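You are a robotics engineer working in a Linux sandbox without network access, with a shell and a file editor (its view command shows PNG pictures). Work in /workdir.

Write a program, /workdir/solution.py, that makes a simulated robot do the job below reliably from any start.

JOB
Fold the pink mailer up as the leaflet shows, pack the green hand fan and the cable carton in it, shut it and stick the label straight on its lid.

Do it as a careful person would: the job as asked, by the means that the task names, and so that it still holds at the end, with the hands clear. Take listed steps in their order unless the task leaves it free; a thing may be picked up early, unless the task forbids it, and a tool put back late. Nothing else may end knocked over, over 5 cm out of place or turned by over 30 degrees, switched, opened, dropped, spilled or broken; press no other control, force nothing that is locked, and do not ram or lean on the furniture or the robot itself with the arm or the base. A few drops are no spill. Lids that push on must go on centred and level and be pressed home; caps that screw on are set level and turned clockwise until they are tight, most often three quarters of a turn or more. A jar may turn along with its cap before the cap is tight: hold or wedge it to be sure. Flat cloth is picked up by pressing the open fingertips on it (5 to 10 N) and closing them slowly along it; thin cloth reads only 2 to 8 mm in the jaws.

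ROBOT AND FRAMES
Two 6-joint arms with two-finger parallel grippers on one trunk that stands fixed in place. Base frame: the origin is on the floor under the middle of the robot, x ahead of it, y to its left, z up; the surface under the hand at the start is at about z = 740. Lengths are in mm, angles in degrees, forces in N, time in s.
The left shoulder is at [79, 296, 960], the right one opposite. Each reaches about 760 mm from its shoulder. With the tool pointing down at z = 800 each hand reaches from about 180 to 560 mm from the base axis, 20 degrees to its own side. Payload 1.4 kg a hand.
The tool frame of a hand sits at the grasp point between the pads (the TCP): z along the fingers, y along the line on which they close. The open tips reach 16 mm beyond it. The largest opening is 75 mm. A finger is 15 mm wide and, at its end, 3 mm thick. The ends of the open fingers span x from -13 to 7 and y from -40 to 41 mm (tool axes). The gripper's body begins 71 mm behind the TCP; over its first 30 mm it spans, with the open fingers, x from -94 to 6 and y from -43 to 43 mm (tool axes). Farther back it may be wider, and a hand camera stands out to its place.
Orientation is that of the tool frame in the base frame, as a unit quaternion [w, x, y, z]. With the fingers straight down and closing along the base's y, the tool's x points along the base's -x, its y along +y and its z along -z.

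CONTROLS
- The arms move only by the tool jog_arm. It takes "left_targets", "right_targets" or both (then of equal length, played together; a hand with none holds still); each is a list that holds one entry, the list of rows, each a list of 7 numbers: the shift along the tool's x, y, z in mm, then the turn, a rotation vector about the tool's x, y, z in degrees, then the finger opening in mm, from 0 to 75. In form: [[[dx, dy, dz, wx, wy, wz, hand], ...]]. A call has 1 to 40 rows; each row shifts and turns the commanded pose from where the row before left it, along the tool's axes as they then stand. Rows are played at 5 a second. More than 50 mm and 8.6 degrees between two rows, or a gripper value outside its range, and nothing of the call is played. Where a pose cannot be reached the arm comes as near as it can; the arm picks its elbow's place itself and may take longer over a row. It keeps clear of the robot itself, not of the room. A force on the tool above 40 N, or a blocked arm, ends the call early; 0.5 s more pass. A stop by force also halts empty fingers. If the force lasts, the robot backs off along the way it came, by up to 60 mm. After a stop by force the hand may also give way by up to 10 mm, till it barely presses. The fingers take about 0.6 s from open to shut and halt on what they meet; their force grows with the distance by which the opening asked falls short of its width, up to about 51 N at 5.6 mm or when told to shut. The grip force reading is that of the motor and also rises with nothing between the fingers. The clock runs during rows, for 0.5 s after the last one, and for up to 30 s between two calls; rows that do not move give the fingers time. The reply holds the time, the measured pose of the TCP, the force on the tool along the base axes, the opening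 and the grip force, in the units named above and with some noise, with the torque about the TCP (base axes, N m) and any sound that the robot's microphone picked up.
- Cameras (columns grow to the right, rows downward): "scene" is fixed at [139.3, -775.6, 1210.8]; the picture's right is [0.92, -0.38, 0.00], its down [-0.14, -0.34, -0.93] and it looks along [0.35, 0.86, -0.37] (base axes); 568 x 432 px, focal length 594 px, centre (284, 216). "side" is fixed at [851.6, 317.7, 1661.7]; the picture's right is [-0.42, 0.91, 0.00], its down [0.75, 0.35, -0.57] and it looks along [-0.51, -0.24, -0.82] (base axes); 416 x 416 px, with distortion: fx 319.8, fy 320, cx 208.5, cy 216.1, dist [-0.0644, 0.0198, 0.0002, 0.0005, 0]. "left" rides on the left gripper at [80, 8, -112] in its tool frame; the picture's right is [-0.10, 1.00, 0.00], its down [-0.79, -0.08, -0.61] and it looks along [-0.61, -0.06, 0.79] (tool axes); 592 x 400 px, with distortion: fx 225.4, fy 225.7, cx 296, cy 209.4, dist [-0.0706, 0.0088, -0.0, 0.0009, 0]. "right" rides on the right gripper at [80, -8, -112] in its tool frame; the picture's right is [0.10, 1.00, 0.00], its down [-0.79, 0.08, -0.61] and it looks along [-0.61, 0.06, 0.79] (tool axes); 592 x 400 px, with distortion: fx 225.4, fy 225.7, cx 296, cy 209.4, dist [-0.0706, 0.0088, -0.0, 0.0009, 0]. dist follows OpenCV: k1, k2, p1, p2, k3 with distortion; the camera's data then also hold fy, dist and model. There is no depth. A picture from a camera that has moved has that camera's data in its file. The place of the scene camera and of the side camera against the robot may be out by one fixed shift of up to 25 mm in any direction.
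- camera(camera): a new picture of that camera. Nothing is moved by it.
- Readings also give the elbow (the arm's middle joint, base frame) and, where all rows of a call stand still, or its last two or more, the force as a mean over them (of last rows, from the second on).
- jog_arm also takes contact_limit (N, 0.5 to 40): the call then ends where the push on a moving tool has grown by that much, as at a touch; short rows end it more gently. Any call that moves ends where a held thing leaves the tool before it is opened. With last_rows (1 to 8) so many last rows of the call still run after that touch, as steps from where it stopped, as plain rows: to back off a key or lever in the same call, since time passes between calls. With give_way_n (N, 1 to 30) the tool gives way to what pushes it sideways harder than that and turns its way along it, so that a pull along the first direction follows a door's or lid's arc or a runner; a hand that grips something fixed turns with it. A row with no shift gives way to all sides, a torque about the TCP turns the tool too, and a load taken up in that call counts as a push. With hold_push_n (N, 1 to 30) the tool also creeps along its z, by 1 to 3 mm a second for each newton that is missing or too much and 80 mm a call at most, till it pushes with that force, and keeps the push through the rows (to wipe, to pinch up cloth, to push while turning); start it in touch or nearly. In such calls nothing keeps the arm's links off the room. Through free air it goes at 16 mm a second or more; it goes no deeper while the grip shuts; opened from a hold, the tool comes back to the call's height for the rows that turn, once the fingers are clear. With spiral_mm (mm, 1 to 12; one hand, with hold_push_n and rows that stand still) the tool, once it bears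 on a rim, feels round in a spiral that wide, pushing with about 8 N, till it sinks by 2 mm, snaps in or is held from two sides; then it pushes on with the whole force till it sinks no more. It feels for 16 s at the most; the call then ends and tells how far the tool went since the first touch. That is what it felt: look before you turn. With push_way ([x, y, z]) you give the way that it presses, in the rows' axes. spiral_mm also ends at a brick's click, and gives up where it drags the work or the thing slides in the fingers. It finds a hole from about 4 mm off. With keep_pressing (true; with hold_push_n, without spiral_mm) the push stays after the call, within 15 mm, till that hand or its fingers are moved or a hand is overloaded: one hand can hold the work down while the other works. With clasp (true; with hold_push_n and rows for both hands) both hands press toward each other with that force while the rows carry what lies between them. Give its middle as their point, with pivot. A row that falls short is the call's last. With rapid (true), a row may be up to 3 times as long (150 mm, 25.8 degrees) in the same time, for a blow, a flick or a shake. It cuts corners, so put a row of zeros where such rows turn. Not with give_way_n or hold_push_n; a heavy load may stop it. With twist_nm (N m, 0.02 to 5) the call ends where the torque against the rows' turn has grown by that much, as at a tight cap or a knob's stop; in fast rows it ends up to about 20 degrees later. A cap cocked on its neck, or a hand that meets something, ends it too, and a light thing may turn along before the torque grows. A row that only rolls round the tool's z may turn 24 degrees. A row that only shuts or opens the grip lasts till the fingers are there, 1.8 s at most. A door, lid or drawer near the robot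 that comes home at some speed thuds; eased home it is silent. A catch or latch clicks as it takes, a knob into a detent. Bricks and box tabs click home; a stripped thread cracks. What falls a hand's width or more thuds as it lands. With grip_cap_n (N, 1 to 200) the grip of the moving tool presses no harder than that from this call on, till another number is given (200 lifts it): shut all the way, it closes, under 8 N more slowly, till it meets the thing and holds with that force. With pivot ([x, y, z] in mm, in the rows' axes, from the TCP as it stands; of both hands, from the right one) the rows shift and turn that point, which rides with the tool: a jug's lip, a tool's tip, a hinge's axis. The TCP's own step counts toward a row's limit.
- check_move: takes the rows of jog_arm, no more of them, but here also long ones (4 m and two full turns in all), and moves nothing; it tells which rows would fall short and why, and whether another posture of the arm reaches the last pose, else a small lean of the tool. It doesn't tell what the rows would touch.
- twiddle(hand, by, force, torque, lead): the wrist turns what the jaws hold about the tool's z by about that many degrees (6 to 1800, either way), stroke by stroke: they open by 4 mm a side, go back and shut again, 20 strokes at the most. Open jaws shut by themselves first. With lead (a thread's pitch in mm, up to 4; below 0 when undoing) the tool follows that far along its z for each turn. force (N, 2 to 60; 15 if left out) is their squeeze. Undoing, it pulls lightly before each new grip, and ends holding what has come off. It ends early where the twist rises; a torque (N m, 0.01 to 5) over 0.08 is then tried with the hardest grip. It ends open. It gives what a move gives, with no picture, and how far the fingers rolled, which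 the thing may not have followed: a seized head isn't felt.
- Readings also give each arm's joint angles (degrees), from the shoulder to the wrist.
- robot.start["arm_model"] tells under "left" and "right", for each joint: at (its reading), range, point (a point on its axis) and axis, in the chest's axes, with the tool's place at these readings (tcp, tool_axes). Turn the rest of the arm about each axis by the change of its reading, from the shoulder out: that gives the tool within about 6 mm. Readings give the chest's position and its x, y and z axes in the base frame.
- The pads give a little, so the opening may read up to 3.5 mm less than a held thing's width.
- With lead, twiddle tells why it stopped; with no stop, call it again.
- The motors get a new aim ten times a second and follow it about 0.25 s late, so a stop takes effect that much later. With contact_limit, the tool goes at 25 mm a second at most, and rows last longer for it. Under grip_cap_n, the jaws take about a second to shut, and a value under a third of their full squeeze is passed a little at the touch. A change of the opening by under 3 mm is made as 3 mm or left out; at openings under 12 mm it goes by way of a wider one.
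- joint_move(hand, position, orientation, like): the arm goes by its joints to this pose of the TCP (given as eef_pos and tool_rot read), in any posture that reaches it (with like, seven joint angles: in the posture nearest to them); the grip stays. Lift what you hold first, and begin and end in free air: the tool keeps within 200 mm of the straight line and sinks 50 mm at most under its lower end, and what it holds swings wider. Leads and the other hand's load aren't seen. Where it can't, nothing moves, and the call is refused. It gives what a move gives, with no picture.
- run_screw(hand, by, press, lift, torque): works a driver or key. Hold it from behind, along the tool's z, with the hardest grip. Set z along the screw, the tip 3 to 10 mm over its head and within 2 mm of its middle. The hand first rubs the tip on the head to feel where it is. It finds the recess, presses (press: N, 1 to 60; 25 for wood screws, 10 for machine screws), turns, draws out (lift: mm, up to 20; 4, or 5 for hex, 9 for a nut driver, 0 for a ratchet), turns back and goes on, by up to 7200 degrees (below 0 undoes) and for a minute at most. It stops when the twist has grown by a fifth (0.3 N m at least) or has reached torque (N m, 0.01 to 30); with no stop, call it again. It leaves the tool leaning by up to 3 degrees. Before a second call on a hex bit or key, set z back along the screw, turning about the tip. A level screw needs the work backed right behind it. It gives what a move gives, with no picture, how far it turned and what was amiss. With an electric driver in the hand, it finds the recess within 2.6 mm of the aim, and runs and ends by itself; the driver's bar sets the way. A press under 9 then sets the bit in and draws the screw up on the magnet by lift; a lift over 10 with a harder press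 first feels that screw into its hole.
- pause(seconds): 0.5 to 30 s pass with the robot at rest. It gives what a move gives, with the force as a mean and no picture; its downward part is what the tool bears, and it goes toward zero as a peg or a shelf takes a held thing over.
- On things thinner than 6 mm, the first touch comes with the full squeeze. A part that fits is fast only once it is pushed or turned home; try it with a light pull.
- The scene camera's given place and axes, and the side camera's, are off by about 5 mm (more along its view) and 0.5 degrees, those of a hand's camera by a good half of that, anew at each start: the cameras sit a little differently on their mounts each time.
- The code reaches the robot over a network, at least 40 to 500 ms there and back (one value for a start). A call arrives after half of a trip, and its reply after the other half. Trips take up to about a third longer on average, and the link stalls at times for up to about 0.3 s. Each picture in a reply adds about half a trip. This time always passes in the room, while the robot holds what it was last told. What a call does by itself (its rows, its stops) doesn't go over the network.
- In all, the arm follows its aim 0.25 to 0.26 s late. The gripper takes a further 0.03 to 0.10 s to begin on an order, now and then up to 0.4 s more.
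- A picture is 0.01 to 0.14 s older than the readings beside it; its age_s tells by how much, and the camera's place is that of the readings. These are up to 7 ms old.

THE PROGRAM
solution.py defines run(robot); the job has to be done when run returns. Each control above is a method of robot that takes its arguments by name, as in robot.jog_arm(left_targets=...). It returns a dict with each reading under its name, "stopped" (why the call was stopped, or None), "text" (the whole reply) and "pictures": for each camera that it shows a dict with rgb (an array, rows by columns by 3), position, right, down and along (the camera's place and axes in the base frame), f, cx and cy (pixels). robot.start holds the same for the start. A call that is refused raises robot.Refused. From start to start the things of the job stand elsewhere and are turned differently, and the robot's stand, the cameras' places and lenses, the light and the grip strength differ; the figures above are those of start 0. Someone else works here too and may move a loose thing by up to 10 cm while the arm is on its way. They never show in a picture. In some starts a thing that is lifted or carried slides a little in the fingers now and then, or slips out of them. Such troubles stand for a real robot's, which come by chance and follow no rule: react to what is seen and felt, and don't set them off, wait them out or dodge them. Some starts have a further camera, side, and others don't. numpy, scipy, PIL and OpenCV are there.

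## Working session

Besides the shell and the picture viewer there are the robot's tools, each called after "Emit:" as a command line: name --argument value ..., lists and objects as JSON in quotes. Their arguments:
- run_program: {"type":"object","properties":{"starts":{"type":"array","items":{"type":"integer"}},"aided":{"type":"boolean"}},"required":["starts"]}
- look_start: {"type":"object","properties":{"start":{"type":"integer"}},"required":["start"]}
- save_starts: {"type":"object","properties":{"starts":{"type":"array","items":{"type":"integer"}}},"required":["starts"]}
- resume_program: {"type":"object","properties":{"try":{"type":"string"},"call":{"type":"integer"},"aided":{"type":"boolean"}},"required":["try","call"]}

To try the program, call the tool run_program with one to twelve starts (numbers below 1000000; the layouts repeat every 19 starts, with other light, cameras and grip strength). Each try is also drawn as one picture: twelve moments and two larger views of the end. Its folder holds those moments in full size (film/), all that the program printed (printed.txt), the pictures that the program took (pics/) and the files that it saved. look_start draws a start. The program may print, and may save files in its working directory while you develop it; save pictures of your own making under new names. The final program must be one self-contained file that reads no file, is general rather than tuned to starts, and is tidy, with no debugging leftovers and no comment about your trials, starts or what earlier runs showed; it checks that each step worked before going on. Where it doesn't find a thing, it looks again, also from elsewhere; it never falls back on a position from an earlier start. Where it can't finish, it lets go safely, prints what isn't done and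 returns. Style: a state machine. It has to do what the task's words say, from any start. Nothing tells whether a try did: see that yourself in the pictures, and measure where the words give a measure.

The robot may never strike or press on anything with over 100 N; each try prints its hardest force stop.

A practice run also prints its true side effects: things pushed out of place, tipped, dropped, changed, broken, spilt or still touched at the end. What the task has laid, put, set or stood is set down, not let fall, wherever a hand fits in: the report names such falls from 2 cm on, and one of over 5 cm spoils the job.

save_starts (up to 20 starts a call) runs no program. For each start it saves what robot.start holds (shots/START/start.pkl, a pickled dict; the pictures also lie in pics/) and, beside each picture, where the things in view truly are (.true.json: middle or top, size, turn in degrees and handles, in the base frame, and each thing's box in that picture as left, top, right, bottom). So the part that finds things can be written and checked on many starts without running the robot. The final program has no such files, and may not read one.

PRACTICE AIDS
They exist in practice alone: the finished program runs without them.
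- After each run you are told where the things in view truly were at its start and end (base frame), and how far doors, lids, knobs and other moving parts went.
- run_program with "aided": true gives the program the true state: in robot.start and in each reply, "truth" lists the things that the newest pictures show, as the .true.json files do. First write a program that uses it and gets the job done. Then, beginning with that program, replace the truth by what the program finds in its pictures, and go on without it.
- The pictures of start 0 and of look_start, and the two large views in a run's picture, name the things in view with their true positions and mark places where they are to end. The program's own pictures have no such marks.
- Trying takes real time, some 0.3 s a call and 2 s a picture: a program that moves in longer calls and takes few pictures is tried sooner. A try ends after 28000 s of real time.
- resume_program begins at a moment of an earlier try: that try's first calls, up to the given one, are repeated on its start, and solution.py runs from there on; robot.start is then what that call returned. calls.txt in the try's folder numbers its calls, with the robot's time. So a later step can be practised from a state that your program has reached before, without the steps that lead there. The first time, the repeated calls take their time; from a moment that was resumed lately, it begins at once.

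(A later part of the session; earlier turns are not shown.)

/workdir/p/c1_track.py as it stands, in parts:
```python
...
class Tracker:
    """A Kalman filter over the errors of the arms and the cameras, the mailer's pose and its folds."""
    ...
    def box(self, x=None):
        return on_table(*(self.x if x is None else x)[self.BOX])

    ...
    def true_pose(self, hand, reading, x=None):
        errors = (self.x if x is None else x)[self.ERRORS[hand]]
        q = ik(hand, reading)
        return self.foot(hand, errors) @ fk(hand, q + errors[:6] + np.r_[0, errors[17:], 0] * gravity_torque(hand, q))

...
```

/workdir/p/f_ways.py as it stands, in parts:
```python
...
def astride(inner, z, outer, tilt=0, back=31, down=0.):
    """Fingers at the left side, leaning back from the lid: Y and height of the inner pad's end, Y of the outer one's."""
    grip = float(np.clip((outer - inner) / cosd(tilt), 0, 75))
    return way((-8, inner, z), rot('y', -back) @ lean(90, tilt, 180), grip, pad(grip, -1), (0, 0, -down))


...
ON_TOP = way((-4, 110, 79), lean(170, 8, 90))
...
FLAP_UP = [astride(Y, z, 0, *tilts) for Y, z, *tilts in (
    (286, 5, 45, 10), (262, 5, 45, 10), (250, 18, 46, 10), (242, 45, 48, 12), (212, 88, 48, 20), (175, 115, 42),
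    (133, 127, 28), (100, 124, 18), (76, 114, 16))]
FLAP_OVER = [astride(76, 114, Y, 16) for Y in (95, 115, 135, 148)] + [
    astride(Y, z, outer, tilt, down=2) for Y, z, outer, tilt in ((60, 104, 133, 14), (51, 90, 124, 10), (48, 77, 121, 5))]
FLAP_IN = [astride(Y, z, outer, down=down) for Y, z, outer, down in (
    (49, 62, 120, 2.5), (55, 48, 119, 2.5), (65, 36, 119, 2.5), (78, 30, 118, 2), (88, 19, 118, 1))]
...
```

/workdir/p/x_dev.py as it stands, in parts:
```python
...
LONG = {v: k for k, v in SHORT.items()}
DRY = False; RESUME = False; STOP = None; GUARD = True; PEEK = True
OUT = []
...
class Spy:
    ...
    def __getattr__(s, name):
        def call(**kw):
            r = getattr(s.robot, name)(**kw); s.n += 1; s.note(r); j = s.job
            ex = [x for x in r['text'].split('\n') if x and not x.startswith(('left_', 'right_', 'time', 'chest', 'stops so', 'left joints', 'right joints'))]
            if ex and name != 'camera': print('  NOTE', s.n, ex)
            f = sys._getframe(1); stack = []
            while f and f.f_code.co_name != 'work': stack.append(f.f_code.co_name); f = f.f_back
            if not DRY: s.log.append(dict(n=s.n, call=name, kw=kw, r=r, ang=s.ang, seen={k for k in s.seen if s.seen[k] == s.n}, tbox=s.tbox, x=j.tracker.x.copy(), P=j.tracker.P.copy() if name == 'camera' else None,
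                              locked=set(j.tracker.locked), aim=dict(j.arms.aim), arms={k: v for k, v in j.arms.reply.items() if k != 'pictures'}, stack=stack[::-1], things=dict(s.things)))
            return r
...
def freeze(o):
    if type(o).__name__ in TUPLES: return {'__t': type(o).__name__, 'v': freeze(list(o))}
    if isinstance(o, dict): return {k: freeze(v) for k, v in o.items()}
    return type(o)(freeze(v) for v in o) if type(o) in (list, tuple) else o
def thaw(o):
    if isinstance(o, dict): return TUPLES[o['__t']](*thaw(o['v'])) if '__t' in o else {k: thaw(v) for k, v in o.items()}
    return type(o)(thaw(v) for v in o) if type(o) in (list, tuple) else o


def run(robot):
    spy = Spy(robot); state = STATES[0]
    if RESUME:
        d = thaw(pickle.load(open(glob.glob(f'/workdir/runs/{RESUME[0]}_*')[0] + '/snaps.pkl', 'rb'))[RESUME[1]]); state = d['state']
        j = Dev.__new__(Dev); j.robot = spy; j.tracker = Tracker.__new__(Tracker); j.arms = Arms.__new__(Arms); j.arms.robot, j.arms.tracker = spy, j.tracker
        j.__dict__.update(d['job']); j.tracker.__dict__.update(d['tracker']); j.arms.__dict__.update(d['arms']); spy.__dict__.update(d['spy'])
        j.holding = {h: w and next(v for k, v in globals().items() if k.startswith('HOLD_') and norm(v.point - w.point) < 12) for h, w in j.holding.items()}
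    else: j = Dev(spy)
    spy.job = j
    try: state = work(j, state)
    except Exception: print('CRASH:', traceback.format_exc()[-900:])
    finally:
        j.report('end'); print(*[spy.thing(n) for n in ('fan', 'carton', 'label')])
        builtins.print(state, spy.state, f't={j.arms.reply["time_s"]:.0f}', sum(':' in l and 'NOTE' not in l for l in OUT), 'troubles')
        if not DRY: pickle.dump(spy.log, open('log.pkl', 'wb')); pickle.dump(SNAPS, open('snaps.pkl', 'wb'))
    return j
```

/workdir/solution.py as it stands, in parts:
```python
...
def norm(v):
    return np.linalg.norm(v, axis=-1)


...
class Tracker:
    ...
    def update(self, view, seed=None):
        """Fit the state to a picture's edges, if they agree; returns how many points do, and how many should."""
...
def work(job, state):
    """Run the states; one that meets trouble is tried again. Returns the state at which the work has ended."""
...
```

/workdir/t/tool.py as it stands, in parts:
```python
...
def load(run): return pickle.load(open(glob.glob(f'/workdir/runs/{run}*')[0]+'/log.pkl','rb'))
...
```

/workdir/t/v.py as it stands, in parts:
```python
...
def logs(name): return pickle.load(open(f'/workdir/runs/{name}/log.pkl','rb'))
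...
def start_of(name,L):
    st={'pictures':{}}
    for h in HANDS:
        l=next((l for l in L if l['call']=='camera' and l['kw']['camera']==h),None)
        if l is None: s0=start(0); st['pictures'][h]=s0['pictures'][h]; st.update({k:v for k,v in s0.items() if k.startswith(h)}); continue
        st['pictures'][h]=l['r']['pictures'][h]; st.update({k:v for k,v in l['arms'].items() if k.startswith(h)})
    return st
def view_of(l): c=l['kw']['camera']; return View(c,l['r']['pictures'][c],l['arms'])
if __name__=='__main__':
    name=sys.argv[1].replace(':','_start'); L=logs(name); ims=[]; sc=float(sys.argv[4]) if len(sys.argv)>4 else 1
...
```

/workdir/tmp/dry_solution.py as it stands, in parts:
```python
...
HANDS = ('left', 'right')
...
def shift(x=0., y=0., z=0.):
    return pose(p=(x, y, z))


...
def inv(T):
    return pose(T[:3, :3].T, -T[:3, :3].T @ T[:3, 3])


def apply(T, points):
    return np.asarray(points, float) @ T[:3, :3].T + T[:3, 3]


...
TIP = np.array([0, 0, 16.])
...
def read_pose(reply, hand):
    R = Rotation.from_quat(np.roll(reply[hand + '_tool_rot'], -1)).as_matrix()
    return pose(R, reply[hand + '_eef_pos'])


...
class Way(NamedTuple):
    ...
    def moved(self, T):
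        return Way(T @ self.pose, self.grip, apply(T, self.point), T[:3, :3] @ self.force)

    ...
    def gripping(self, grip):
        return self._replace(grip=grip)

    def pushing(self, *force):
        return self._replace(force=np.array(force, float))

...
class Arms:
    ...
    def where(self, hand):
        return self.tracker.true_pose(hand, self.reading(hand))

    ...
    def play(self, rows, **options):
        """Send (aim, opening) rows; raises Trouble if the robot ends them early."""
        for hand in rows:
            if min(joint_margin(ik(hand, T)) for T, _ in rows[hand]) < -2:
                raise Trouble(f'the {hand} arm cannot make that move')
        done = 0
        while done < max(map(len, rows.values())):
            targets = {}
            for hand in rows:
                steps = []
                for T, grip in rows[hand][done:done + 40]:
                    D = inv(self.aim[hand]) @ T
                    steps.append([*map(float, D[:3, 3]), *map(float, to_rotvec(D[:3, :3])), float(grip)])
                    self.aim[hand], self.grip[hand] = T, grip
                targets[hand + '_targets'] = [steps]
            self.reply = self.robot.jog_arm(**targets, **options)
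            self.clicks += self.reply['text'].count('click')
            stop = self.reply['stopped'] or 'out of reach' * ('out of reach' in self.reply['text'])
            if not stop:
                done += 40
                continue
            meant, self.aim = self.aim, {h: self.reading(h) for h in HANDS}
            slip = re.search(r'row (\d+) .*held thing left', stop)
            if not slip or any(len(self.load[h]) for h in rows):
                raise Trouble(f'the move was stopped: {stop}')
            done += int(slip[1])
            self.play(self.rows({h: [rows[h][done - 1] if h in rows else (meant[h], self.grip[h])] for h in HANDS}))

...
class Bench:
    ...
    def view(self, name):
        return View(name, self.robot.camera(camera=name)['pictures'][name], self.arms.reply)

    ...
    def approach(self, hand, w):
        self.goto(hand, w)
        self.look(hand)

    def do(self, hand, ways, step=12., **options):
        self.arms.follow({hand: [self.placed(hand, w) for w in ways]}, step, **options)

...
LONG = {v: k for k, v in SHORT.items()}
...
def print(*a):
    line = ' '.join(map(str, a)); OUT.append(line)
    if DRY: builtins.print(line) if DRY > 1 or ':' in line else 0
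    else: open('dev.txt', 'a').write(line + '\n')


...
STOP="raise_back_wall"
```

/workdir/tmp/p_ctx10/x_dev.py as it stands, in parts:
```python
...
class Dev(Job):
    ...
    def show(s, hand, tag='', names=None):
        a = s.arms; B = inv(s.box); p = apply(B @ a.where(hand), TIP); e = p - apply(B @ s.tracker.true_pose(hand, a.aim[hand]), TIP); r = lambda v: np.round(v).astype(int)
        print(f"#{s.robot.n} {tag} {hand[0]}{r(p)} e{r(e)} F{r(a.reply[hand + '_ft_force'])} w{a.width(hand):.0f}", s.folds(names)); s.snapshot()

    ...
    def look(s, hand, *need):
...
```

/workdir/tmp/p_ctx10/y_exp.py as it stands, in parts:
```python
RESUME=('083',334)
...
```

```bash
cd /workdir/t; cat > tr.py <<'E'
"usage: tr.py run:start first last hinges [hand]: per-call true angles, tip in the box frame as read and as aimed"
from v import *
def trace(name,a,b,hs,hand=None,cams=False):
    L=logs(name.replace(':','_start')); t=Tracker(start_of(name,L))
    for l in L:
        if a<=l['n']<=b and (l['call']!='camera' or cams):
            t.x=l['x']; r=l['r'] if l['call']!='camera' else l['arms']; s=f"{l['n']} {l['stack'][-3] if l['call']=='jog_arm' and len(l['stack'])>2 else l['call']:8.8} "+' '.join(f"{k}={l['ang'][LONG[k]]:.0f}{'' if LONG[k] in l['seen'] else '?'}" for k in hs)
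            for h in [hand] if hand else [h for h in HANDS if h+'_targets' in l['kw']]:
                W=inv(t.box())@t.true_pose(h,read_pose(r,h)); Aim=inv(t.box())@t.true_pose(h,l['aim'][h]); f=np.array(r[h+'_ft_force'])
                s+=f" | {h[0]} tip{apply(W,TIP).round().astype(int)} aim{apply(Aim,TIP).round().astype(int)} w{r[h+'_width']:.1f} F{f.round().astype(int)}"
            tb=l['tbox']; print(s+(f" box{tb[0]:.0f},{tb[1]:.0f},{tb[3]:.0f}"+(f' tilt{tb[4]}' if tb[4]>1 else '') if tb else '')+(' CLICK' if 'click' in l['r'].get('text','') else ''))
if __name__=='__main__': trace(sys.argv[1],int(sys.argv[2]),int(sys.argv[3]),sys.argv[4].split(','),*sys.argv[5:])
E
H=Rout,Rtop,Rinn,Rfe,Rbe,front,back; for a in "15 210 220" "12 188 198" "7 184 197" "3 234 247" "6 264 277"; do set -- $a; echo "-- $1"; python3 tr.py 092:$1 $2 $3 $H; done; echo left; python3 tr.py 092:15 255 265 Lout,Ltop,Linn,Lfe,Lbe
```

```text
-- 15
210 goto     Rout=0 Rtop=15 Rinn=4 Rfe=78 Rbe=81? front=86 back=87? | r tip[  -6 -287   33] aim[  -8 -286   30] w0.0 F[ 2  0 -2] box371,16,-1
212 do       Rout=90 Rtop=33 Rinn=12 Rfe=90 Rbe=90 front=86? back=87? | r tip[ -7 -83 114] aim[ -8 -76 114] w0.0 F[-3 -6  0] box371,16,-1
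213 do       Rout=90 Rtop=55 Rinn=43 Rfe=91 Rbe=90 front=86? back=87? | r tip[ -6 -91  74] aim[-14 -91  67] w74.5 F[ 0 -3  3] box371,16,-1
214 do       Rout=89 Rtop=80 Rinn=80 Rfe=89 Rbe=89 front=83 back=87? | r tip[  -5 -103   24] aim[ -11 -105   16] w30.1 F[0 1 2] box371,16,-1
215 do       Rout=90 Rtop=68 Rinn=112 Rfe=90 Rbe=90 front=83 back=87? | r tip[  -5 -111   22] aim[  -8 -110   18] w8.8 F[1 0 2] box371,16,0
216 do       Rout=90 Rtop=74 Rinn=106 Rfe=90 Rbe=90 front=83 back=87? | r tip[  -8 -113   14] aim[ -22 -125    0] w9.4 F[0 1 6] box371,16,0
217 do       Rout=90 Rtop=74 Rinn=105 Rfe=90 Rbe=90 front=83? back=87? | r tip[  -9 -111   95] aim[  -8 -110   98] w30.4 F[ 2  1 -1] box371,16,0
218 goto     Rout=90 Rtop=74 Rinn=105 Rfe=90 Rbe=90 front=83? back=87? | r tip[  -4 -111  100] aim[  -4 -110   99] w0.0 F[-1  0 -1] box371,16,0
220 do       Rout=90 Rtop=85 Rinn=94 Rfe=90 Rbe=90 front=83? back=87? | r tip[  -5 -110  106] aim[  -4 -110  109] w0.0 F[-1  0  0] box371,16,0 CLICK
-- 12
188 goto     Rout=-0 Rtop=14 Rinn=3 Rfe=79 Rbe=79? front=86 back=87? | r tip[  -7 -287   31] aim[  -8 -286   30] w0.0 F[0 0 0] box378,72,0
190 do       Rout=90 Rtop=32 Rinn=11 Rfe=90 Rbe=90 front=86? back=87? | r tip[ -7 -85 113] aim[ -8 -76 114] w0.0 F[-2 -3  0] box378,72,0
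191 do       Rout=91 Rtop=68 Rinn=29 Rfe=93 Rbe=93 front=86? back=87? | r tip[ -7 -96  74] aim[-14 -93  66] w74.7 F[-1 -3  2] box378,72,0
192 do       Rout=89 Rtop=80 Rinn=81 Rfe=89 Rbe=89 front=83 back=87? | r tip[  -6 -102   26] aim[ -11 -106   16] w29.8 F[0 2 3] box378,72,0
193 do       Rout=90 Rtop=69 Rinn=111 Rfe=90 Rbe=90 front=83 back=87? | r tip[  -5 -112   23] aim[  -8 -110   18] w8.6 F[-1  0  3] box378,72,0
194 do       Rout=90 Rtop=73 Rinn=107 Rfe=90 Rbe=90 front=83 back=87? | r tip[ -10 -112   13] aim[ -24 -135   -5] w9.5 F[0 2 5] box378,72,0
195 do       Rout=90 Rtop=72 Rinn=107 Rfe=90 Rbe=90 front=83? back=87? | r tip[ -11 -112   95] aim[  -8 -110   98] w30.6 F[ 2  3 -2] box378,72,0
196 goto     Rout=90 Rtop=72 Rinn=107 Rfe=90 Rbe=90 front=83? back=87? | r tip[  -5 -112  101] aim[  -4 -110   99] w0.0 F[-1 -1 -1] box378,72,0
198 do       Rout=90 Rtop=80 Rinn=99 Rfe=90 Rbe=90 front=83? back=87? | r tip[  -6 -113  105] aim[  -4 -110  109] w0.0 F[-1 -1  0] box378,72,0 CLICK
-- 7
184 goto     Rout=-0 Rtop=13 Rinn=1 Rfe=78 Rbe=79? front=86 back=86? | r tip[  -7 -289   29] aim[  -8 -286   30] w0.0 F[2 0 0] box371,9,0
186 do       Rout=90 Rtop=31 Rinn=10 Rfe=90 Rbe=90 front=86? back=86? | r tip[ -6 -87 112] aim[ -8 -76 114] w0.0 F[-2 -4  1] box372,9,0
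187 do       Rout=90 Rtop=55 Rinn=46 Rfe=91 Rbe=90 front=86? back=86? | r tip[ -6 -94  72] aim[-14 -92  67] w74.7 F[0 0 2] box372,9,0
188 do       Rout=89 Rtop=76 Rinn=85 Rfe=89 Rbe=89 front=83 back=86? | r tip[  -6 -103   22] aim[ -12 -106   16] w29.9 F[0 0 2] box372,9,0
189 do       Rout=90 Rtop=69 Rinn=111 Rfe=90 Rbe=90 front=83 back=86? | r tip[  -5 -111   20] aim[  -8 -110   18] w8.5 F[-1 -1  2] box372,9,0
190 do       Rout=90 Rtop=70 Rinn=110 Rfe=90 Rbe=90 front=83 back=86? | r tip[  -8 -113   13] aim[ -24 -128    0] w10.3 F[-1  2  6] box372,9,0
191 do       Rout=57 Rtop=40 Rinn=65 Rfe=83 Rbe=83 front=83? back=86? | r tip[  -9 -113   94] aim[  -8 -110   98] w30.2 F[ 0  0 -1] box372,9,0
192 goto     Rout=50 Rtop=40 Rinn=64 Rfe=81 Rbe=81 front=83? back=86? | r tip[  -3 -112   99] aim[  -4 -110   99] w0.0 F[-1 -1  0] box372,9,0
197 do       Rout=50 Rtop=39 Rinn=64 Rfe=81 Rbe=81 front=83? back=86? | r tip[  -6 -111  104] aim[  -4 -110  109] w0.0 F[-1  1 -2] box372,9,0
-- 3
234 goto     Rout=0 Rtop=14 Rinn=7 Rfe=77 Rbe=80? front=85 back=87? | r tip[  -5 -288   32] aim[  -8 -286   30] w0.0 F[0 1 0] box364,79,-2
236 do       Rout=90 Rtop=29 Rinn=16 Rfe=90 Rbe=90 front=85? back=87? | r tip[ -7 -83 115] aim[ -8 -76 114] w0.0 F[-1 -3  1] box364,79,-2
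237 do       Rout=90 Rtop=65 Rinn=32 Rfe=94 Rbe=90 front=85? back=87? | r tip[ -6 -91  74] aim[-12 -91  66] w74.8 F[-2 -5  3] box364,79,-2
238 do       Rout=90 Rtop=63 Rinn=96 Rfe=92 Rbe=90 front=81 back=87? | r tip[  -6 -102   27] aim[ -11 -105   16] w30.4 F[-1  0  4] box364,79,-2
239 do       Rout=90 Rtop=64 Rinn=116 Rfe=90 Rbe=90 front=82 back=87? | r tip[  -6 -112   24] aim[  -8 -110   18] w8.6 F[-3 -1  4] box364,79,-2
240 do       Rout=90 Rtop=61 Rinn=119 Rfe=90 Rbe=90 front=82 back=87? | r tip[  -5 -113   17] aim[ -17 -126   -3] w9.0 F[-1  0  6] box364,79,-2
241 do       Rout=58 Rtop=36 Rinn=69 Rfe=83 Rbe=83 front=82? back=87? | r tip[ -12 -113   94] aim[  -8 -110   98] w30.1 F[ 0 -1  0] box364,79,-2
242 goto     Rout=51 Rtop=36 Rinn=67 Rfe=81 Rbe=81 front=82? back=87? | r tip[  -5 -111  101] aim[  -4 -110   99] w0.0 F[-1 -1  0] box364,79,-2
247 do       Rout=50 Rtop=36 Rinn=67 Rfe=82 Rbe=82 front=82? back=87? | r tip[  -7 -110  106] aim[  -4 -110  109] w0.0 F[ 0  0 -2] box364,79,-2
-- 6
264 goto     Rout=-0 Rtop=14 Rinn=3 Rfe=77 Rbe=79? front=86 back=87? | r tip[  -8 -287   33] aim[  -8 -286   30] w0.0 F[-2  2  2] box366,9,1
266 do       Rout=90 Rtop=33 Rinn=12 Rfe=90 Rbe=90 front=86? back=87? | r tip[ -7 -83 114] aim[ -8 -76 114] w0.0 F[-4 -4  0] box366,9,1
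267 do       Rout=90 Rtop=56 Rinn=42 Rfe=92 Rbe=90 front=86? back=87? | r tip[ -6 -90  74] aim[-14 -91  67] w74.8 F[-2 -4  2] box366,9,1
268 do       Rout=89 Rtop=67 Rinn=94 Rfe=89 Rbe=89 front=82 back=87? | r tip[  -8 -102   22] aim[ -11 -106   16] w30.2 F[1 1 2] box366,9,1
269 do       Rout=90 Rtop=68 Rinn=112 Rfe=90 Rbe=90 front=82 back=87? | r tip[  -7 -112   20] aim[  -8 -110   18] w8.5 F[-1  0  1] box366,9,1
270 do       Rout=90 Rtop=66 Rinn=114 Rfe=90 Rbe=90 front=83 back=87? | r tip[  -9 -113   14] aim[ -22 -126    1] w9.5 F[-1  2  7] box366,9,1
271 do       Rout=58 Rtop=38 Rinn=67 Rfe=83 Rbe=83 front=83? back=87? | r tip[ -10 -110   96] aim[  -8 -110   98] w29.5 F[0 0 0] box366,9,1
272 goto     Rout=50 Rtop=37 Rinn=65 Rfe=81 Rbe=81 front=83? back=87? | r tip[  -4 -109  100] aim[  -4 -110   99] w0.0 F[-1  0  1] box366,9,1
277 do       Rout=50 Rtop=37 Rinn=65 Rfe=81 Rbe=81 front=83? back=87? | r tip[  -5 -109  106] aim[  -4 -110  109] w0.0 F[ 0  0 -1] box366,9,1
left
255 goto     Lout=-0 Ltop=13 Linn=1 Lfe=81? Lbe=80? | l tip[-10 288  32] aim[ -8 286  30] w0.0 F[0 0 0] box371,11,-1
257 do       Lout=90 Ltop=33 Linn=11 Lfe=90 Lbe=90 | l tip[-10  84 115] aim[ -8  76 114] w0.0 F[-1  3  1] box371,11,-1
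258 do       Lout=90 Ltop=84 Linn=11 Lfe=90 Lbe=90 | l tip[-9 89 74] aim[-14  91  67] w74.9 F[1 2 2] box371,11,-1
259 do       Lout=89 Ltop=89 Linn=72 Lfe=89 Lbe=90 | l tip[ -9 104  24] aim[-12 105  16] w29.4 F[ 2 -3  0] box371,11,-1
260 do       Lout=90 Ltop=73 Linn=108 Lfe=90 Lbe=90 | l tip[ -8 112  23] aim[ -8 110  18] w8.8 F[-3  3  6] box372,10,-1
261 do       Lout=90 Ltop=83 Linn=98 Lfe=90 Lbe=90 | l tip[-10 113  15] aim[-22 124   2] w9.4 F[ 0 -1  3] box372,10,-1 CLICK
262 do       Lout=90 Ltop=83 Linn=97 Lfe=90 Lbe=90 | l tip[-12 112  96] aim[ -8 110  98] w29.4 F[-3  2  0] box371,11,0
263 goto     Lout=90 Ltop=83 Linn=97 Lfe=90 Lbe=90 | l tip[ -7 110 100] aim[ -4 110  99] w0.0 F[-2  1  0] box371,11,-1
265 do       Lout=90 Ltop=88 Linn=91 Lfe=90 Lbe=90 | l tip[ -9 109 106] aim[ -4 110 109] w0.0 F[ 2 -1  0] box371,11,-1
```

```bash
cd /workdir; mkdir -p tmp/snaps; cat > t/prep.py <<'E'
"usage: prep.py run:start:n ...: make resume snapshots (n = any call; job state from the last state start)"
from v import *
for arg in sys.argv[1:]:
    run,st,n=arg.split(':'); n=int(n); name=f'{run}_start{st}'; L=logs(name); S=pickle.load(open(f'/workdir/runs/{name}/snaps.pkl','rb'))
    k=max(k for k in S if k<=n); d=S[k]; l=next(l for l in L if l['n']==n)
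    if k<n:
        nxt=next((m for m in L if m['n']>n),l); d['tracker']['x']=nxt['x'] if l['call']=='camera' else l['x']; d['tracker']['locked']=l['locked']
        P=[m['P'] for m in L if m['n']<=n and m['P'] is not None]
        if P: d['tracker']['P']=P[-1]
        d['arms']['aim']=l['aim']; d['arms']['reply']=l['arms'] if l['call']=='camera' else {a:b for a,b in l['r'].items() if a!='pictures'}
        for m in L:
            for h in HANDS:
                if m['n']<=n and h+'_targets' in m['kw']: d['arms']['grip'][h]=m['kw'][h+'_targets'][0][-1][-1]
        if 'job' in l: d['job'].update(l['job'])
        d['spy'].update(n=n,ang=l['ang'],tbox=l['tbox'],things=l['things'])
    r=l['r']; d['key']=np.array(next(iter(r['pictures'].values()))['position'] if l['call']=='camera' else [*r['left_eef_pos'],*r['right_eef_pos']])
    pickle.dump(d,open(f'/workdir/tmp/snaps/{run}_{st}_{n}.pkl','wb')); print(arg,d['state'],k,l['call'],d['key'])
E
python3 - <<'E'
p='p/x_dev.py'; s=open(p).read()
s=s.replace("""        d = thaw(pickle.load(open(glob.glob(f'/workdir/runs/{RESUME[0]}_*')[0] + '/snaps.pkl', 'rb'))[RESUME[1]]); state = d['state']
""","""        r = robot.start; key = np.array([*r['left_eef_pos'], *r['right_eef_pos']] if 'left_eef_pos' in r else next(iter(r['pictures'].values()))['position'])
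        cands = {f: pickle.load(open(f, 'rb')) for f in glob.glob('/workdir/tmp/snaps/*.pkl')}
        f = min(cands, key=lambda f: norm(cands[f]['key'] - key) if len(cands[f]['key']) == len(key) else 1e9); print('from', f, round(norm(cands[f]['key'] - key), 2))
        d = thaw(cands[f]); state = d['state']; spy.origin = f.split('/')[-1][:-4]
""")
s=s.replace("    try: state = work(j, state)\n","    try: state = EXP(j) if EXP else work(j, state)\n")
s=s.replace("DRY = False; RESUME = False;","DRY = False; EXP = None; RESUME = False;")
s=s.replace("stack=stack[::-1], things=dict(s.things)))","stack=stack[::-1], things=dict(s.things),\n                              job=freeze(copy.deepcopy({k: getattr(j, k) for k in ('holding', 'things', 'carried', 'packed', 'feeder', 'pinch')}))))")
open(p,'w').write(s)
E
cat > b.sh <<'E'
# usage: sh b.sh 'python lines (RESUME=True; STOP="pack"; GUARD=False; def EXP(j): ...)' ; t/prep.py makes the snapshots
cd /workdir; if [ -f "$1" ]; then cp "$1" p/y_exp.py; else printf '\n%s\n' "$1" > p/y_exp.py; fi; cat p/[a-y]*_*.py > solution.py; python3 -c "exec(open('solution.py').read())"
E
cd t; python3 prep.py 092:6:264 092:3:234 092:7:184; tail -3 ../runs/092_start6/calls.txt; sed -n 262,266p ../runs/092_start6/calls.txt | cut -c1-100; python3 v.py 092:15 219,208 2 1 r
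```

```text
092:6:264 roll_right_side 253 jog_arm [ 338.1  176.   756.2  357.7 -291.3  782.2]
092:3:234 roll_right_side 223 jog_arm [ 340.8  250.2  755.   345.7 -217.7  774.2]
092:7:184 roll_right_side 173 jog_arm [ 346.   176.2  753.4  356.7 -295.3  776.9]
383 584.4 s camera
384 584.6 s camera
385 584.8 s camera
262 422.7 s camera
263 422.8 s camera
264 425.2 s jog_arm
265 425.3 s camera
266 432.9 s jog_arm
```

```bash
cd /workdir; cat >> p/x_dev.py <<'E'


def show(j, h, tag, hs=('out', 'top', 'inn', 'fe', 'be')):
    spy, r = j.robot, j.arms.reply; W = inv(j.box) @ j.arms.where(h); c = h[0].upper(); tb = spy.tbox
    print(f'{spy.n} {tag:8}', *[f"{k}={spy.ang[LONG.get(c + k) or LONG[k]]:.0f}" + '?' * (spy.seen[LONG.get(c + k) or LONG[k]] < spy.n) for k in hs], f"tip{apply(W, TIP).round().astype(int)} w{r[h + '_width']:.1f} F{np.round(r[h + '_ft_force']).astype(int)} box{tb[0]:.0f},{tb[1]:.0f},{tb[3]:.0f}", f'tilt{tb[4]}' * (tb[4] > 1), j.arms.clicks or '')
E
cat > tmp/e1.py <<'E'
RESUME=True
def EXP(j):
    h='right'; j.look(h); hs=('out','top','inn','fe','be','front','back')
    j.do(h,FLAP_UP,10); show(j,h,'up',hs)
    for i,w in enumerate(FLAP_OVER): j.do(h,[w],8); show(j,h,f'over{i}',hs)
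    j.view(h); j.view('scene')
    for i,w in enumerate(FLAP_IN): j.do(h,[w],5); show(j,h,f'in{i}',hs)
    j.view(h)
    F=astride(105,22,115).moved(shift(x=10))
    j.do(h,[F.gripping(30)]+[F.gripping(0)]*6,grip_cap_n=40); show(j,h,'squeeze',hs); j.view(h)
    j.do(h,[F.gripping(12)]*4,grip_cap_n=200); show(j,h,'slack',hs)
    for z in (5,10,15,20,25,32):
        j.do(h,[F.gripping(12).moved(shift(z=-z))]*3); show(j,h,f'down{z}',hs)
    j.view(h); j.view('scene'); j.view('side')
    j.do(h,[F.gripping(12).pushing(0,0,-20)]*3); show(j,h,f'push',hs)
    j.do(h,[F.gripping(12)]*2+[F.gripping(30)]*3); show(j,h,f'open',hs)
E
sh b.sh tmp/e1.py
```

```text
(no output)
```

Emit:
resume_program --try "092_start6" --call 264 --aided true

```text
start 6: the program ran to its end; ended at 462 s after 30 calls; force stops 0; side effects: mb left side is still touched; mb right roll is still touched; picture: runs/093_start6/film.png
truly, at the start (base frame, mm): pink mailer middle [430.0, -28.0, 741.0], turned -84.0 degrees; green hand fan middle [728.0, 237.0, 761.0], turned 166.0 degrees; pink mailer inside top [434.0, -28.0, 743.0], turned -84.0 degrees; cable carton middle [593.0, 243.0, 749.0], turned -65.0 degrees; label middle [632.0, -412.0, 815.0], turned -70.0 degrees; pink mailer right front ear middle [346.0, -175.0, 741.0], turned to -0.0 degrees (shut 90.0, open 0.0); pink mailer front wall middle [331.0, -38.0, 741.0], turned to 0.0 degrees (shut 90.0, open 0.0); pink mailer right outer wall middle [444.0, -179.0, 741.0], turned to -0.0 degrees (shut 90.0, open 0.0); pink mailer right wall top middle [448.0, -219.0, 741.0], turned to 0.0 degrees (shut 90.0, open 0.0); pink mailer right inner wall middle [452.0, -259.0, 741.0], turned to 0.0 degrees (shut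 90.0, open 0.0); pink mailer left front ear middle [319.0, 99.0, 741.0], turned to -0.0 degrees (shut 90.0, open 0.0); pink mailer right back ear middle [540.0, -156.0, 741.0], turned to 0.0 degrees (shut 90.0, open 0.0); pink mailer back wall middle [528.0, -19.0, 741.0], turned to -0.0 degrees (shut 90.0, open 0.0); pink mailer left outer wall middle [415.0, 122.0, 741.0], turned to 0.0 degrees (shut 90.0, open 0.0); pink mailer left wall top middle [411.0, 163.0, 741.0], turned to 0.0 degrees (shut 90.0, open 0.0); pink mailer left back ear middle [514.0, 118.0, 741.0], turned to 0.0 degrees (shut 90.0, open 0.0)
truly, at the end (base frame, mm): pink mailer middle [367.0, 9.0, 742.0], turned -89.0 degrees; green hand fan middle [525.0, 477.0, 761.0], turned -90.0 degrees; pink mailer inside top [371.0, 9.0, 743.0], turned -89.0 degrees; cable carton middle [584.0, 380.0, 749.0], turned 0.0 degrees; label middle [632.0, -412.0, 815.0], turned -70.0 degrees; pink mailer right outer wall middle [369.0, -105.0, 779.0], turned to 89.8 degrees (shut 90.0, open 0.0); pink mailer right inner wall middle [369.0, -97.0, 782.0], turned to 109.2 degrees (shut 90.0, open 0.0); pink mailer right front ear middle [331.0, -102.0, 780.0], turned to 89.6 degrees (shut 90.0, open 0.0); pink mailer left outer wall middle [365.0, 160.0, 741.0], turned to -0.1 degrees (shut 90.0, open 0.0); pink mailer left wall top middle [364.0, 201.0, 741.0], turned to 0.7 degrees (shut 90.0, open 0.0); pink mailer right back ear middle [406.0, -101.0, 780.0], turned to 89.6 degrees (shut 90.0, open 0.0); pink mailer right wall top middle [369.0, -101.0, 818.0], turned to 69.6 degrees (shut 90.0, open 0.0); pink mailer left front ear middle [295.0, 145.0, 777.0], turned to -9.8 degrees (shut 90.0, open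 0.0); pink mailer left inner wall middle [364.0, 241.0, 742.0], turned to 0.2 degrees (shut 90.0, open 0.0); pink mailer left back ear middle [438.0, 146.0, 777.0], turned to -15.7 degrees (shut 90.0, open 0.0); pink mailer front wall middle [302.0, 8.0, 779.0], turned to 83.8 degrees (shut 90.0, open 0.0)
truly, parts that move: pink mailer right front ear turns from 90 (shut) to 0 (open) degrees: -0 at the start, -25.6 to 150.5 on the way, 89.6 at the end; pink mailer front wall turns from 90 (shut) to 0 (open) degrees: 0 at the start, 0 to 147.4 on the way, 83.8 at the end; pink mailer right outer wall turns from 90 (shut) to 0 (open) degrees: -0 at the start, -0.1 to 90.4 on the way, 89.8 at the end; pink mailer right wall top turns from 90 (shut) to 0 (open) degrees: 0 at the start, 0 to 85.2 on the way, 69.6 at the end; pink mailer right inner wall turns from 90 (shut) to 0 (open) degrees: 0 at the start, 0 to 109.6 on the way, 109.2 at the end; pink mailer left front ear turns from 90 (shut) to 0 (open) degrees: -0 at the start, -25.6 to 0.1 on the way, -9.8 at the end; pink mailer right back ear turns from 90 (shut) to 0 (open) degrees: 0 at the start, -37 to 155 on the way, 89.6 at the end; pink mailer back wall turns from 90 (shut) to 0 (open) degrees: -0 at the start, -1.2 to 150.7 on the way, 87.2 at the end
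roll_right_side  t=462 1 troubles
```

```bash
cd /workdir; cat runs/093*/dev.txt
```

```text
from /workdir/tmp/snaps/092_6_264.pkl 0.3
266 up       out=90 top=32 inn=12 fe=90 be=90 front=86? back=87? tip[ -7 -83 115] w0.0 F[-3 -4  2] box366,9,1  
267 over0    out=90 top=36 inn=14 fe=90 be=91 front=86? back=87? tip[ -4 -86 114] w20.0 F[1 1 1] box366,9,1  
268 over1    out=90 top=38 inn=14 fe=90 be=90 front=86? back=87? tip[ -2 -92 113] w41.0 F[1 0 2] box366,9,1  
269 over2    out=90 top=38 inn=13 fe=90 be=90 front=86? back=87? tip[   0 -102  111] w61.0 F[0 0 1] box366,9,1  
270 over3    out=90 top=38 inn=13 fe=90 be=90 front=86? back=87? tip[   1 -108  109] w75.0 F[1 1 2] box366,9,1  
271 over4    out=90 top=48 inn=19 fe=90 be=90 front=86? back=87? tip[ -2 -99  97] w75.0 F[ 0 -2  3] box366,9,1  
272 over5    out=90 top=55 inn=29 fe=92 be=90 front=86? back=87? tip[ -3 -94  85] w75.0 F[ 0 -1  2] box366,9,1  
273 over6    out=90 top=64 inn=33 fe=92 be=90 front=86? back=87? tip[ -6 -90  74] w75.0 F[ 1 -1  2] box366,9,1  
276 in0      out=90 top=67 inn=44 fe=92 be=90 front=82 back=87? tip[ -8 -88  62] w71.0 F[0 0 2] box366,9,1  
277 in1      out=89 top=74 inn=49 fe=89 be=89 front=82 back=87? tip[ -9 -88  50] w64.0 F[1 1 2] box366,9,1  
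278 in2      out=89 top=80 inn=54 fe=91 be=89 front=83 back=87? tip[ -9 -92  38] w54.0 F[-1  0  4] box366,9,1  
279 in3      out=89 top=83 inn=65 fe=91 be=90 front=83 back=87? tip[ -9 -98  33] w40.5 F[0 0 4] box366,9,1  
280 in4      out=89 top=85 inn=78 fe=89 be=89 front=84 back=87? tip[  -8 -104   23] w28.0 F[-2  0  2] box366,9,1  
282 squeeze  out=90 top=70 inn=110 fe=90 be=90 front=84 back=87? tip[  -1 -111   23] w8.5 F[0 0 2] box367,9,1  
284 slack    out=90 top=69 inn=110 fe=90 be=90 front=84 back=87? tip[   1 -110   24] w11.5 F[0 0 2] box367,9,1  
285 down5    out=90 top=69 inn=110 fe=90 be=90 front=84 back=87? tip[   1 -111   18] w11.5 F[0 0 1] box367,9,1  
286 down10   out=90 top=69 inn=110 fe=90 be=90 front=84 back=87? tip[   2 -110   15] w11.5 F[-1 -1  3] box367,9,1  
287 down15   out=90 top=69 inn=110 fe=90 be=90 front=84 back=87? tip[   2 -111   14] w11.8 F[-1 -2  7] box367,9,1  
288 down20   out=90 top=69 inn=110 fe=90 be=90 front=84 back=87? tip[   2 -110   14] w11.8 F[-3 -2 12] box367,9,1  
289 down25   out=90 top=70 inn=109 fe=90 be=90 front=84 back=87? tip[   2 -110   14] w11.8 F[-4 -3 16] box367,9,1  
290 down32   out=90 top=70 inn=109 fe=90 be=90 front=84 back=87? tip[   3 -110   13] w12.0 F[-7 -4 22] box367,9,1  
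  NOTE 294 ["right hand out of reach, approached as far as the arm can: row 8 (row 8: the arm would meet the robot's body; short by 9.0 mm and 2.0 degrees)"]
CRASH:   File "solution.py", line 2164, in run
    try: state = EXP(j) if EXP else work(j, state)
                 ~~~^^^
  File "solution.py", line 2190, in EXP
    j.do(h,[F.gripping(12).pushing(0,0,-20)]*3); show(j,h,f'push',hs)
    ~~~~^^^^^^^^^^^^^^^^^^^^^^^^^^^^^^^^^^^^^^^
  File "solution.py", line 1403, in do
    self.arms.follow({hand: [self.placed(hand, w) for w in ways]}, step, **options)
    ~~~~~~~~~~~~~~~~^^^^^^^^^^^^^^^^^^^^^^^^^^^^^^^^^^^^^^^^^^^^^^^^^^^^^^^^^^^^^^^
  File "solution.py", line 913, in follow
    self.play(self.rows({h: [(self.aim_for(h, w), w.grip) for w in ways[h]] for h in ways}, step, turn), **options)
    ~~~~~~~~~^^^^^^^^^^^^^^^^^^^^^^^^^^^^^^^^^^^^^^^^^^^^^^^^^^^^^^^^^^^^^^^^^^^^^^^^^^^^^^^^^^^^^^^^^^^^^^^^^^^^^^
  File "solution.py", line 961, in play
    raise Trouble(f'the move was stopped: {stop}')
<run_path>.Trouble: the move was stopped: out of reach

#294 end front=85/84 back=86/87? Lfe=-9/-10 Lbe=-18/-16 Lwin=23/23? Rfe=79/90 Rbe=80/90 Rout=0/90 Rtop=15/70 Rinn=3/109 box[367.   9.   1.] err[-1.4  2.9 -0.8]
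fan[166. 465.  21.] yaw-91 tilt4 carton[223. 367.   9.] yaw-1 tilt0 label[ 258. -426.   75.] yaw-71 tilt0
```

```bash
cd /workdir/t; python3 - <<'E'
from v import *
for s in (15,12):
    L=logs(f'092_start{s}'); last=None
    for l in L:
        if l['n']>190:
            cur=tuple(int(round(l['ang'][LONG[k]])) for k in ('front','back','Rtop','Rinn','Ltop','Linn'))
            if last is None or max(abs(a-b) for a,b in zip(cur[:4],last[:4]))>1: print(s,l['n'],l['stack'][1:3],cur); last=cur
E
```

```text
15 191 ['right_walls', 'approach'] (79, 75, 1, 0, 1, 0)
15 192 ['right_walls', 'do'] (86, 75, 1, 0, 1, 0)
15 196 ['right_walls', 'do'] (86, 87, 1, 0, 1, 0)
15 205 ['roll_right_side', 'roll_side'] (86, 87, 37, 16, 1, 0)
15 206 ['roll_right_side', 'roll_side'] (86, 87, 15, 4, 1, 0)
15 212 ['roll_right_side', 'roll_side'] (86, 87, 33, 12, 1, 0)
15 213 ['roll_right_side', 'roll_side'] (86, 87, 55, 43, 1, 0)
15 214 ['roll_right_side', 'roll_side'] (83, 87, 80, 80, 1, 0)
15 215 ['roll_right_side', 'roll_side'] (83, 87, 68, 112, 1, 0)
15 216 ['roll_right_side', 'roll_side'] (83, 87, 74, 106, 1, 0)
15 220 ['roll_right_side', 'roll_side'] (83, 87, 85, 94, 1, 0)
15 223 ['flatten_wing', 'hold'] (83, 87, 84, 96, 1, 0)
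15 225 ['flatten_wing', 'approach'] (88, 88, 84, 96, 1, 0)
15 297 ['fold_wings', 'hold'] (90, 89, 84, 96, 88, 91)
15 301 ['fold_wings', 'do'] (90, 91, 83, 96, 88, 92)
15 324 ['fold_wings', 'do'] (90, 87, 83, 96, 88, 92)
15 325 ['fold_wings', 'do'] (90, 89, 83, 96, 88, 92)
15 337 ['fold_wings', 'do'] (90, 87, 83, 96, 88, 92)
15 338 ['fold_wings', 'do'] (90, 89, 83, 96, 88, 92)
15 356 ['shut_lid', 'do'] (90, 91, 83, 96, 88, 92)
12 191 ['roll_right_side', 'roll_side'] (86, 87, 68, 29, 0, 0)
12 192 ['roll_right_side', 'roll_side'] (83, 87, 80, 81, 0, 0)
12 193 ['roll_right_side', 'roll_side'] (83, 87, 69, 111, 0, 0)
12 194 ['roll_right_side', 'roll_side'] (83, 87, 73, 107, 0, 0)
12 198 ['roll_right_side', 'roll_side'] (83, 87, 80, 99, 0, 0)
12 203 ['flatten_wing', 'approach'] (88, 88, 80, 100, 0, 0)
12 277 ['fold_wings', 'hold'] (90, 89, 79, 100, 88, 92)
12 293 ['fold_wings', 'do'] (90, 87, 79, 100, 88, 92)
12 294 ['fold_wings', 'do'] (90, 89, 79, 100, 88, 92)
12 327 ['shut_lid', 'check'] (89, 91, 79, 100, 88, 92)
```

```bash
cd /workdir; cat > tmp/e1.py <<'E'
RESUME=True
def EXP(j):
    h='right'; j.look(h); hs=('out','top','inn','fe','be','front','back')
    j.do(h,FLAP_UP,10); j.do(h,FLAP_OVER,8); j.do(h,FLAP_IN,5); show(j,h,'in',hs)
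    F=astride(105,20,115).moved(shift(x=10))
    j.do(h,[F.gripping(30)]+[F.gripping(0)]*6,grip_cap_n=40); show(j,h,'squeeze',hs)
    j.do(h,[F.gripping(0)]*3,grip_cap_n=12); show(j,h,'cap',hs); print(j.arms.reply[h+'_grasp_force'])
    for z in (10,16,22,28,34):
        j.do(h,[F.gripping(0).moved(shift(z=-z))]*3); show(j,h,f'down{z}',hs)
    j.do(h,[F.gripping(12).moved(shift(z=-34))]*4,grip_cap_n=200); show(j,h,f'slack',hs)
    j.do(h,[astride(95,16,125).moved(shift(x=10))]*2+[astride(95,98,125)],10); show(j,h,f'out',hs)
    j.approach(h, ON_TOP.moved(shift(z=20))); j.do(h,[ON_TOP])
    for f in (8,20,28,34): j.do(h,[ON_TOP.pushing(0,0,-f)]*2,10); show(j,h,f'top{f}',hs)
    j.do(h,[ON_TOP,ON_TOP.moved(shift(z=30))],10); show(j,h,'end',hs)
E
sh b.sh tmp/e1.py
```

```text
(no output)
```

Emit:
resume_program --try "092_start6" --call 264 --aided true

```text
start 6: the program ran to its end; ended at 451 s after 12 calls; force stops 1, the hardest at 40 N; side effects: mb right side is still touched; mb right inner is still touched; mb left side is still touched; picture: runs/094_start6/film.png
truly, at the start (base frame, mm): pink mailer middle [430.0, -28.0, 741.0], turned -84.0 degrees; green hand fan middle [728.0, 237.0, 761.0], turned 166.0 degrees; pink mailer inside top [434.0, -28.0, 743.0], turned -84.0 degrees; cable carton middle [593.0, 243.0, 749.0], turned -65.0 degrees; label middle [632.0, -412.0, 815.0], turned -70.0 degrees; pink mailer right front ear middle [346.0, -175.0, 741.0], turned to -0.0 degrees (shut 90.0, open 0.0); pink mailer front wall middle [331.0, -38.0, 741.0], turned to 0.0 degrees (shut 90.0, open 0.0); pink mailer right outer wall middle [444.0, -179.0, 741.0], turned to -0.0 degrees (shut 90.0, open 0.0); pink mailer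 right wall top middle [448.0, -219.0, 741.0], turned to 0.0 degrees (shut 90.0, open 0.0); pink mailer right inner wall middle [452.0, -259.0, 741.0], turned to 0.0 degrees (shut 90.0, open 0.0); pink mailer left front ear middle [319.0, 99.0, 741.0], turned to -0.0 degrees (shut 90.0, open 0.0); pink mailer right back ear middle [540.0, -156.0, 741.0], turned to 0.0 degrees (shut 90.0, open 0.0); pink mailer back wall middle [528.0, -19.0, 741.0], turned to -0.0 degrees (shut 90.0, open 0.0); pink mailer left outer wall middle [415.0, 122.0, 741.0], turned to 0.0 degrees (shut 90.0, open 0.0); pink mailer left wall top middle [411.0, 163.0, 741.0], turned to 0.0 degrees (shut 90.0, open 0.0); pink mailer left back ear middle [514.0, 118.0, 741.0], turned to 0.0 degrees (shut 90.0, open 0.0)
truly, at the end (base frame, mm): pink mailer middle [372.0, 9.0, 741.0], turned -88.0 degrees; green hand fan middle [525.0, 477.0, 761.0], turned -90.0 degrees; pink mailer inside top [376.0, 9.0, 743.0], turned -88.0 degrees; cable carton middle [584.0, 380.0, 749.0], turned 0.0 degrees; label middle [632.0, -412.0, 815.0], turned -70.0 degrees; pink mailer right outer wall middle [376.0, -104.0, 779.0], turned to 89.9 degrees (shut 90.0, open 0.0); pink mailer right inner wall middle [376.0, -97.0, 782.0], turned to 109.6 degrees (shut 90.0, open 0.0); pink mailer left outer wall middle [366.0, 160.0, 742.0], turned to 0.0 degrees (shut 90.0, open 0.0); pink mailer right front ear middle [338.0, -102.0, 781.0], turned to 89.6 degrees (shut 90.0, open 0.0); pink mailer left wall top middle [364.0, 201.0, 742.0], turned to 0.6 degrees (shut 90.0, open 0.0); pink mailer right back ear middle [414.0, -99.0, 781.0], turned to 89.6 degrees (shut 90.0, open 0.0); pink mailer right wall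 top middle [376.0, -101.0, 818.0], turned to 68.6 degrees (shut 90.0, open 0.0); pink mailer left front ear middle [296.0, 144.0, 777.0], turned to -9.8 degrees (shut 90.0, open 0.0); pink mailer left inner wall middle [362.0, 241.0, 742.0], turned to 0.2 degrees (shut 90.0, open 0.0); pink mailer left back ear middle [440.0, 149.0, 776.0], turned to -15.8 degrees (shut 90.0, open 0.0); pink mailer front wall middle [306.0, 7.0, 779.0], turned to 83.1 degrees (shut 90.0, open 0.0)
truly, parts that move: pink mailer right front ear turns from 90 (shut) to 0 (open) degrees: -0 at the start, -0 to 91.7 on the way, 89.6 at the end; pink mailer front wall turns from 90 (shut) to 0 (open) degrees: 0 at the start, 0 to 86.2 on the way, 83.1 at the end; pink mailer right outer wall turns from 90 (shut) to 0 (open) degrees: -0 at the start, -0 to 90.3 on the way, 89.9 at the end; pink mailer right wall top turns from 90 (shut) to 0 (open) degrees: 0 at the start, 0 to 78.4 on the way, 68.6 at the end; pink mailer right inner wall turns from 90 (shut) to 0 (open) degrees: 0 at the start, 0 to 110.6 on the way, 109.6 at the end; pink mailer left front ear turns from 90 (shut) to 0 (open) degrees: -0 at the start, -9.9 to -0 on the way, -9.8 at the end; pink mailer right back ear turns from 90 (shut) to 0 (open) degrees: 0 at the start, 0 to 90 on the way, 89.6 at the end; pink mailer back wall turns from 90 (shut) to 0 (open) degrees: -0 at the start, -0 to -0 on the way, -0 at the end
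roll_right_side  t=451 1 troubles
```

```bash
cd /workdir; cat runs/094*/dev.txt | cut -c1-200
```

```text
from /workdir/tmp/snaps/092_6_264.pkl 0.3
268 in       out=89 top=78 inn=82 fe=89 be=89 front=83 back=87? tip[  -7 -102   24] w30.5 F[0 0 3] box366,9,1  
269 squeeze  out=90 top=70 inn=111 fe=90 be=90 front=83 back=87? tip[   1 -112   22] w8.5 F[ 0 -1  1] box366,9,1  
270 cap      out=90 top=70 inn=111 fe=90 be=90 front=83 back=87? tip[   1 -112   22] w8.5 F[-1  0  2] box366,9,1  
38.2
271 down10   out=90 top=70 inn=111 fe=90 be=90 front=83 back=87? tip[   1 -112   22] w8.5 F[-4 -2 11] box367,9,1  
272 down16   out=90 top=70 inn=111 fe=90 be=90 front=83 back=87? tip[   1 -112   22] w8.5 F[-7 -3 16] box367,9,1  
273 down22   out=90 top=70 inn=110 fe=90 be=90 front=83 back=87? tip[   1 -112   21] w8.5 F[-9 -4 20] box367,9,1  
274 down28   out=90 top=70 inn=110 fe=90 be=90 front=83 back=87? tip[   5 -111   20] w8.5 F[-9 -5 25] box369,9,1  
275 down34   out=90 top=70 inn=110 fe=90 be=90 front=83 back=87? tip[  10 -110   19] w8.8 F[-13  -6  29] box372,10,2  
  NOTE 276 ['stopped in row 2 (right hand): the force on the tool passed its limit at 40 N (the readings are from after the stop); the commanded pose is now the measured one']
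CRASH: ed(shift(z=-34))]*4,grip_cap_n=200); show(j,h,f'slack',hs)
    ~~~~^^^^^^^^^^^^^^^^^^^^^^^^^^^^^^^^^^^^^^^^^^^^^^^^^^^^^^^^^
  File "solution.py", line 1403, in do
    self.arms.follow({hand: [self.placed(hand, w) for w in ways]}, step, **options)
    ~~~~~~~~~~~~~~~~^^^^^^^^^^^^^^^^^^^^^^^^^^^^^^^^^^^^^^^^^^^^^^^^^^^^^^^^^^^^^^^
  File "solution.py", line 913, in follow
    self.play(self.rows({h: [(self.aim_for(h, w), w.grip) for w in ways[h]] for h in ways}, step, turn), **options)
    ~~~~~~~~~^^^^^^^^^^^^^^^^^^^^^^^^^^^^^^^^^^^^^^^^^^^^^^^^^^^^^^^^^^^^^^^^^^^^^^^^^^^^^^^^^^^^^^^^^^^^^^^^^^^^^^
  File "solution.py", line 961, in play
    raise Trouble(f'the move was stopped: {stop}')
<run_path>.Trouble: the move was stopped: stopped in row 2 (right hand): the force on the tool passed its limit at 40 N (the readings are from after the stop); the commanded pose is now the measured o

#276 end front=86/83 back=86/87? Lfe=-8/-10 Lbe=-18/-16 Lwin=24/23? Rfe=79/90 Rbe=80/90 Rout=0/90 Rtop=15/69 Rinn=3/110 box[372.   9.   2.] err[-6.6  2.8 -1.8]
fan[169. 462.  21.] yaw-92 tilt4 carton[225. 363.   9.] yaw-2 tilt0 label[ 245. -430.   75.] yaw-72 tilt0
```

```bash
cd /workdir; cat > tmp/e1.py <<'E'
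RESUME=True
def EXP(j):
    h='right'; j.look(h); hs=('out','top','inn','fe','be','front','back')
    j.do(h,FLAP_UP,10); j.do(h,FLAP_OVER,8); j.do(h,FLAP_IN,5); show(j,h,'in',hs)
    F=astride(105,18,115).moved(shift(x=8))
    j.do(h,[F.gripping(30)]+[F.gripping(0)]*6,grip_cap_n=40); show(j,h,'squeeze',hs)
    S=F.moved(shift(z=-5)); S=S._replace(point=apply(S.pose,(6,0,-65)))
    j.do(h,[F.gripping(12.5)]*4+[S.gripping(12.5)],grip_cap_n=18); show(j,h,'slack',hs)
    P=S.pushing(0,0,-20)
    j.do(h,[P.gripping(12.5)]*2); show(j,h,'push',hs)
    for i in range(2):
        j.do(h,[P.gripping(0)]*7); show(j,h,'shut',hs); print(j.arms.reply[h+'_grasp_force'])
        j.do(h,[P.gripping(12.5)]*4); show(j,h,'slack',hs)
    j.do(h,[astride(95,16,125).moved(shift(x=8))]*2+[astride(95,98,125)],10,grip_cap_n=200); show(j,h,f'out',hs)
    j.approach(h, ON_TOP.moved(shift(z=20))); j.do(h,[ON_TOP])
    for f in (8,20,28,32): j.do(h,[ON_TOP.pushing(0,0,-f)]*2,10); show(j,h,f'top{f}',hs)
    j.do(h,[ON_TOP,ON_TOP.moved(shift(z=30))],10); show(j,h,'end',hs)
E
sh b.sh tmp/e1.py
```

```text
(no output)
```

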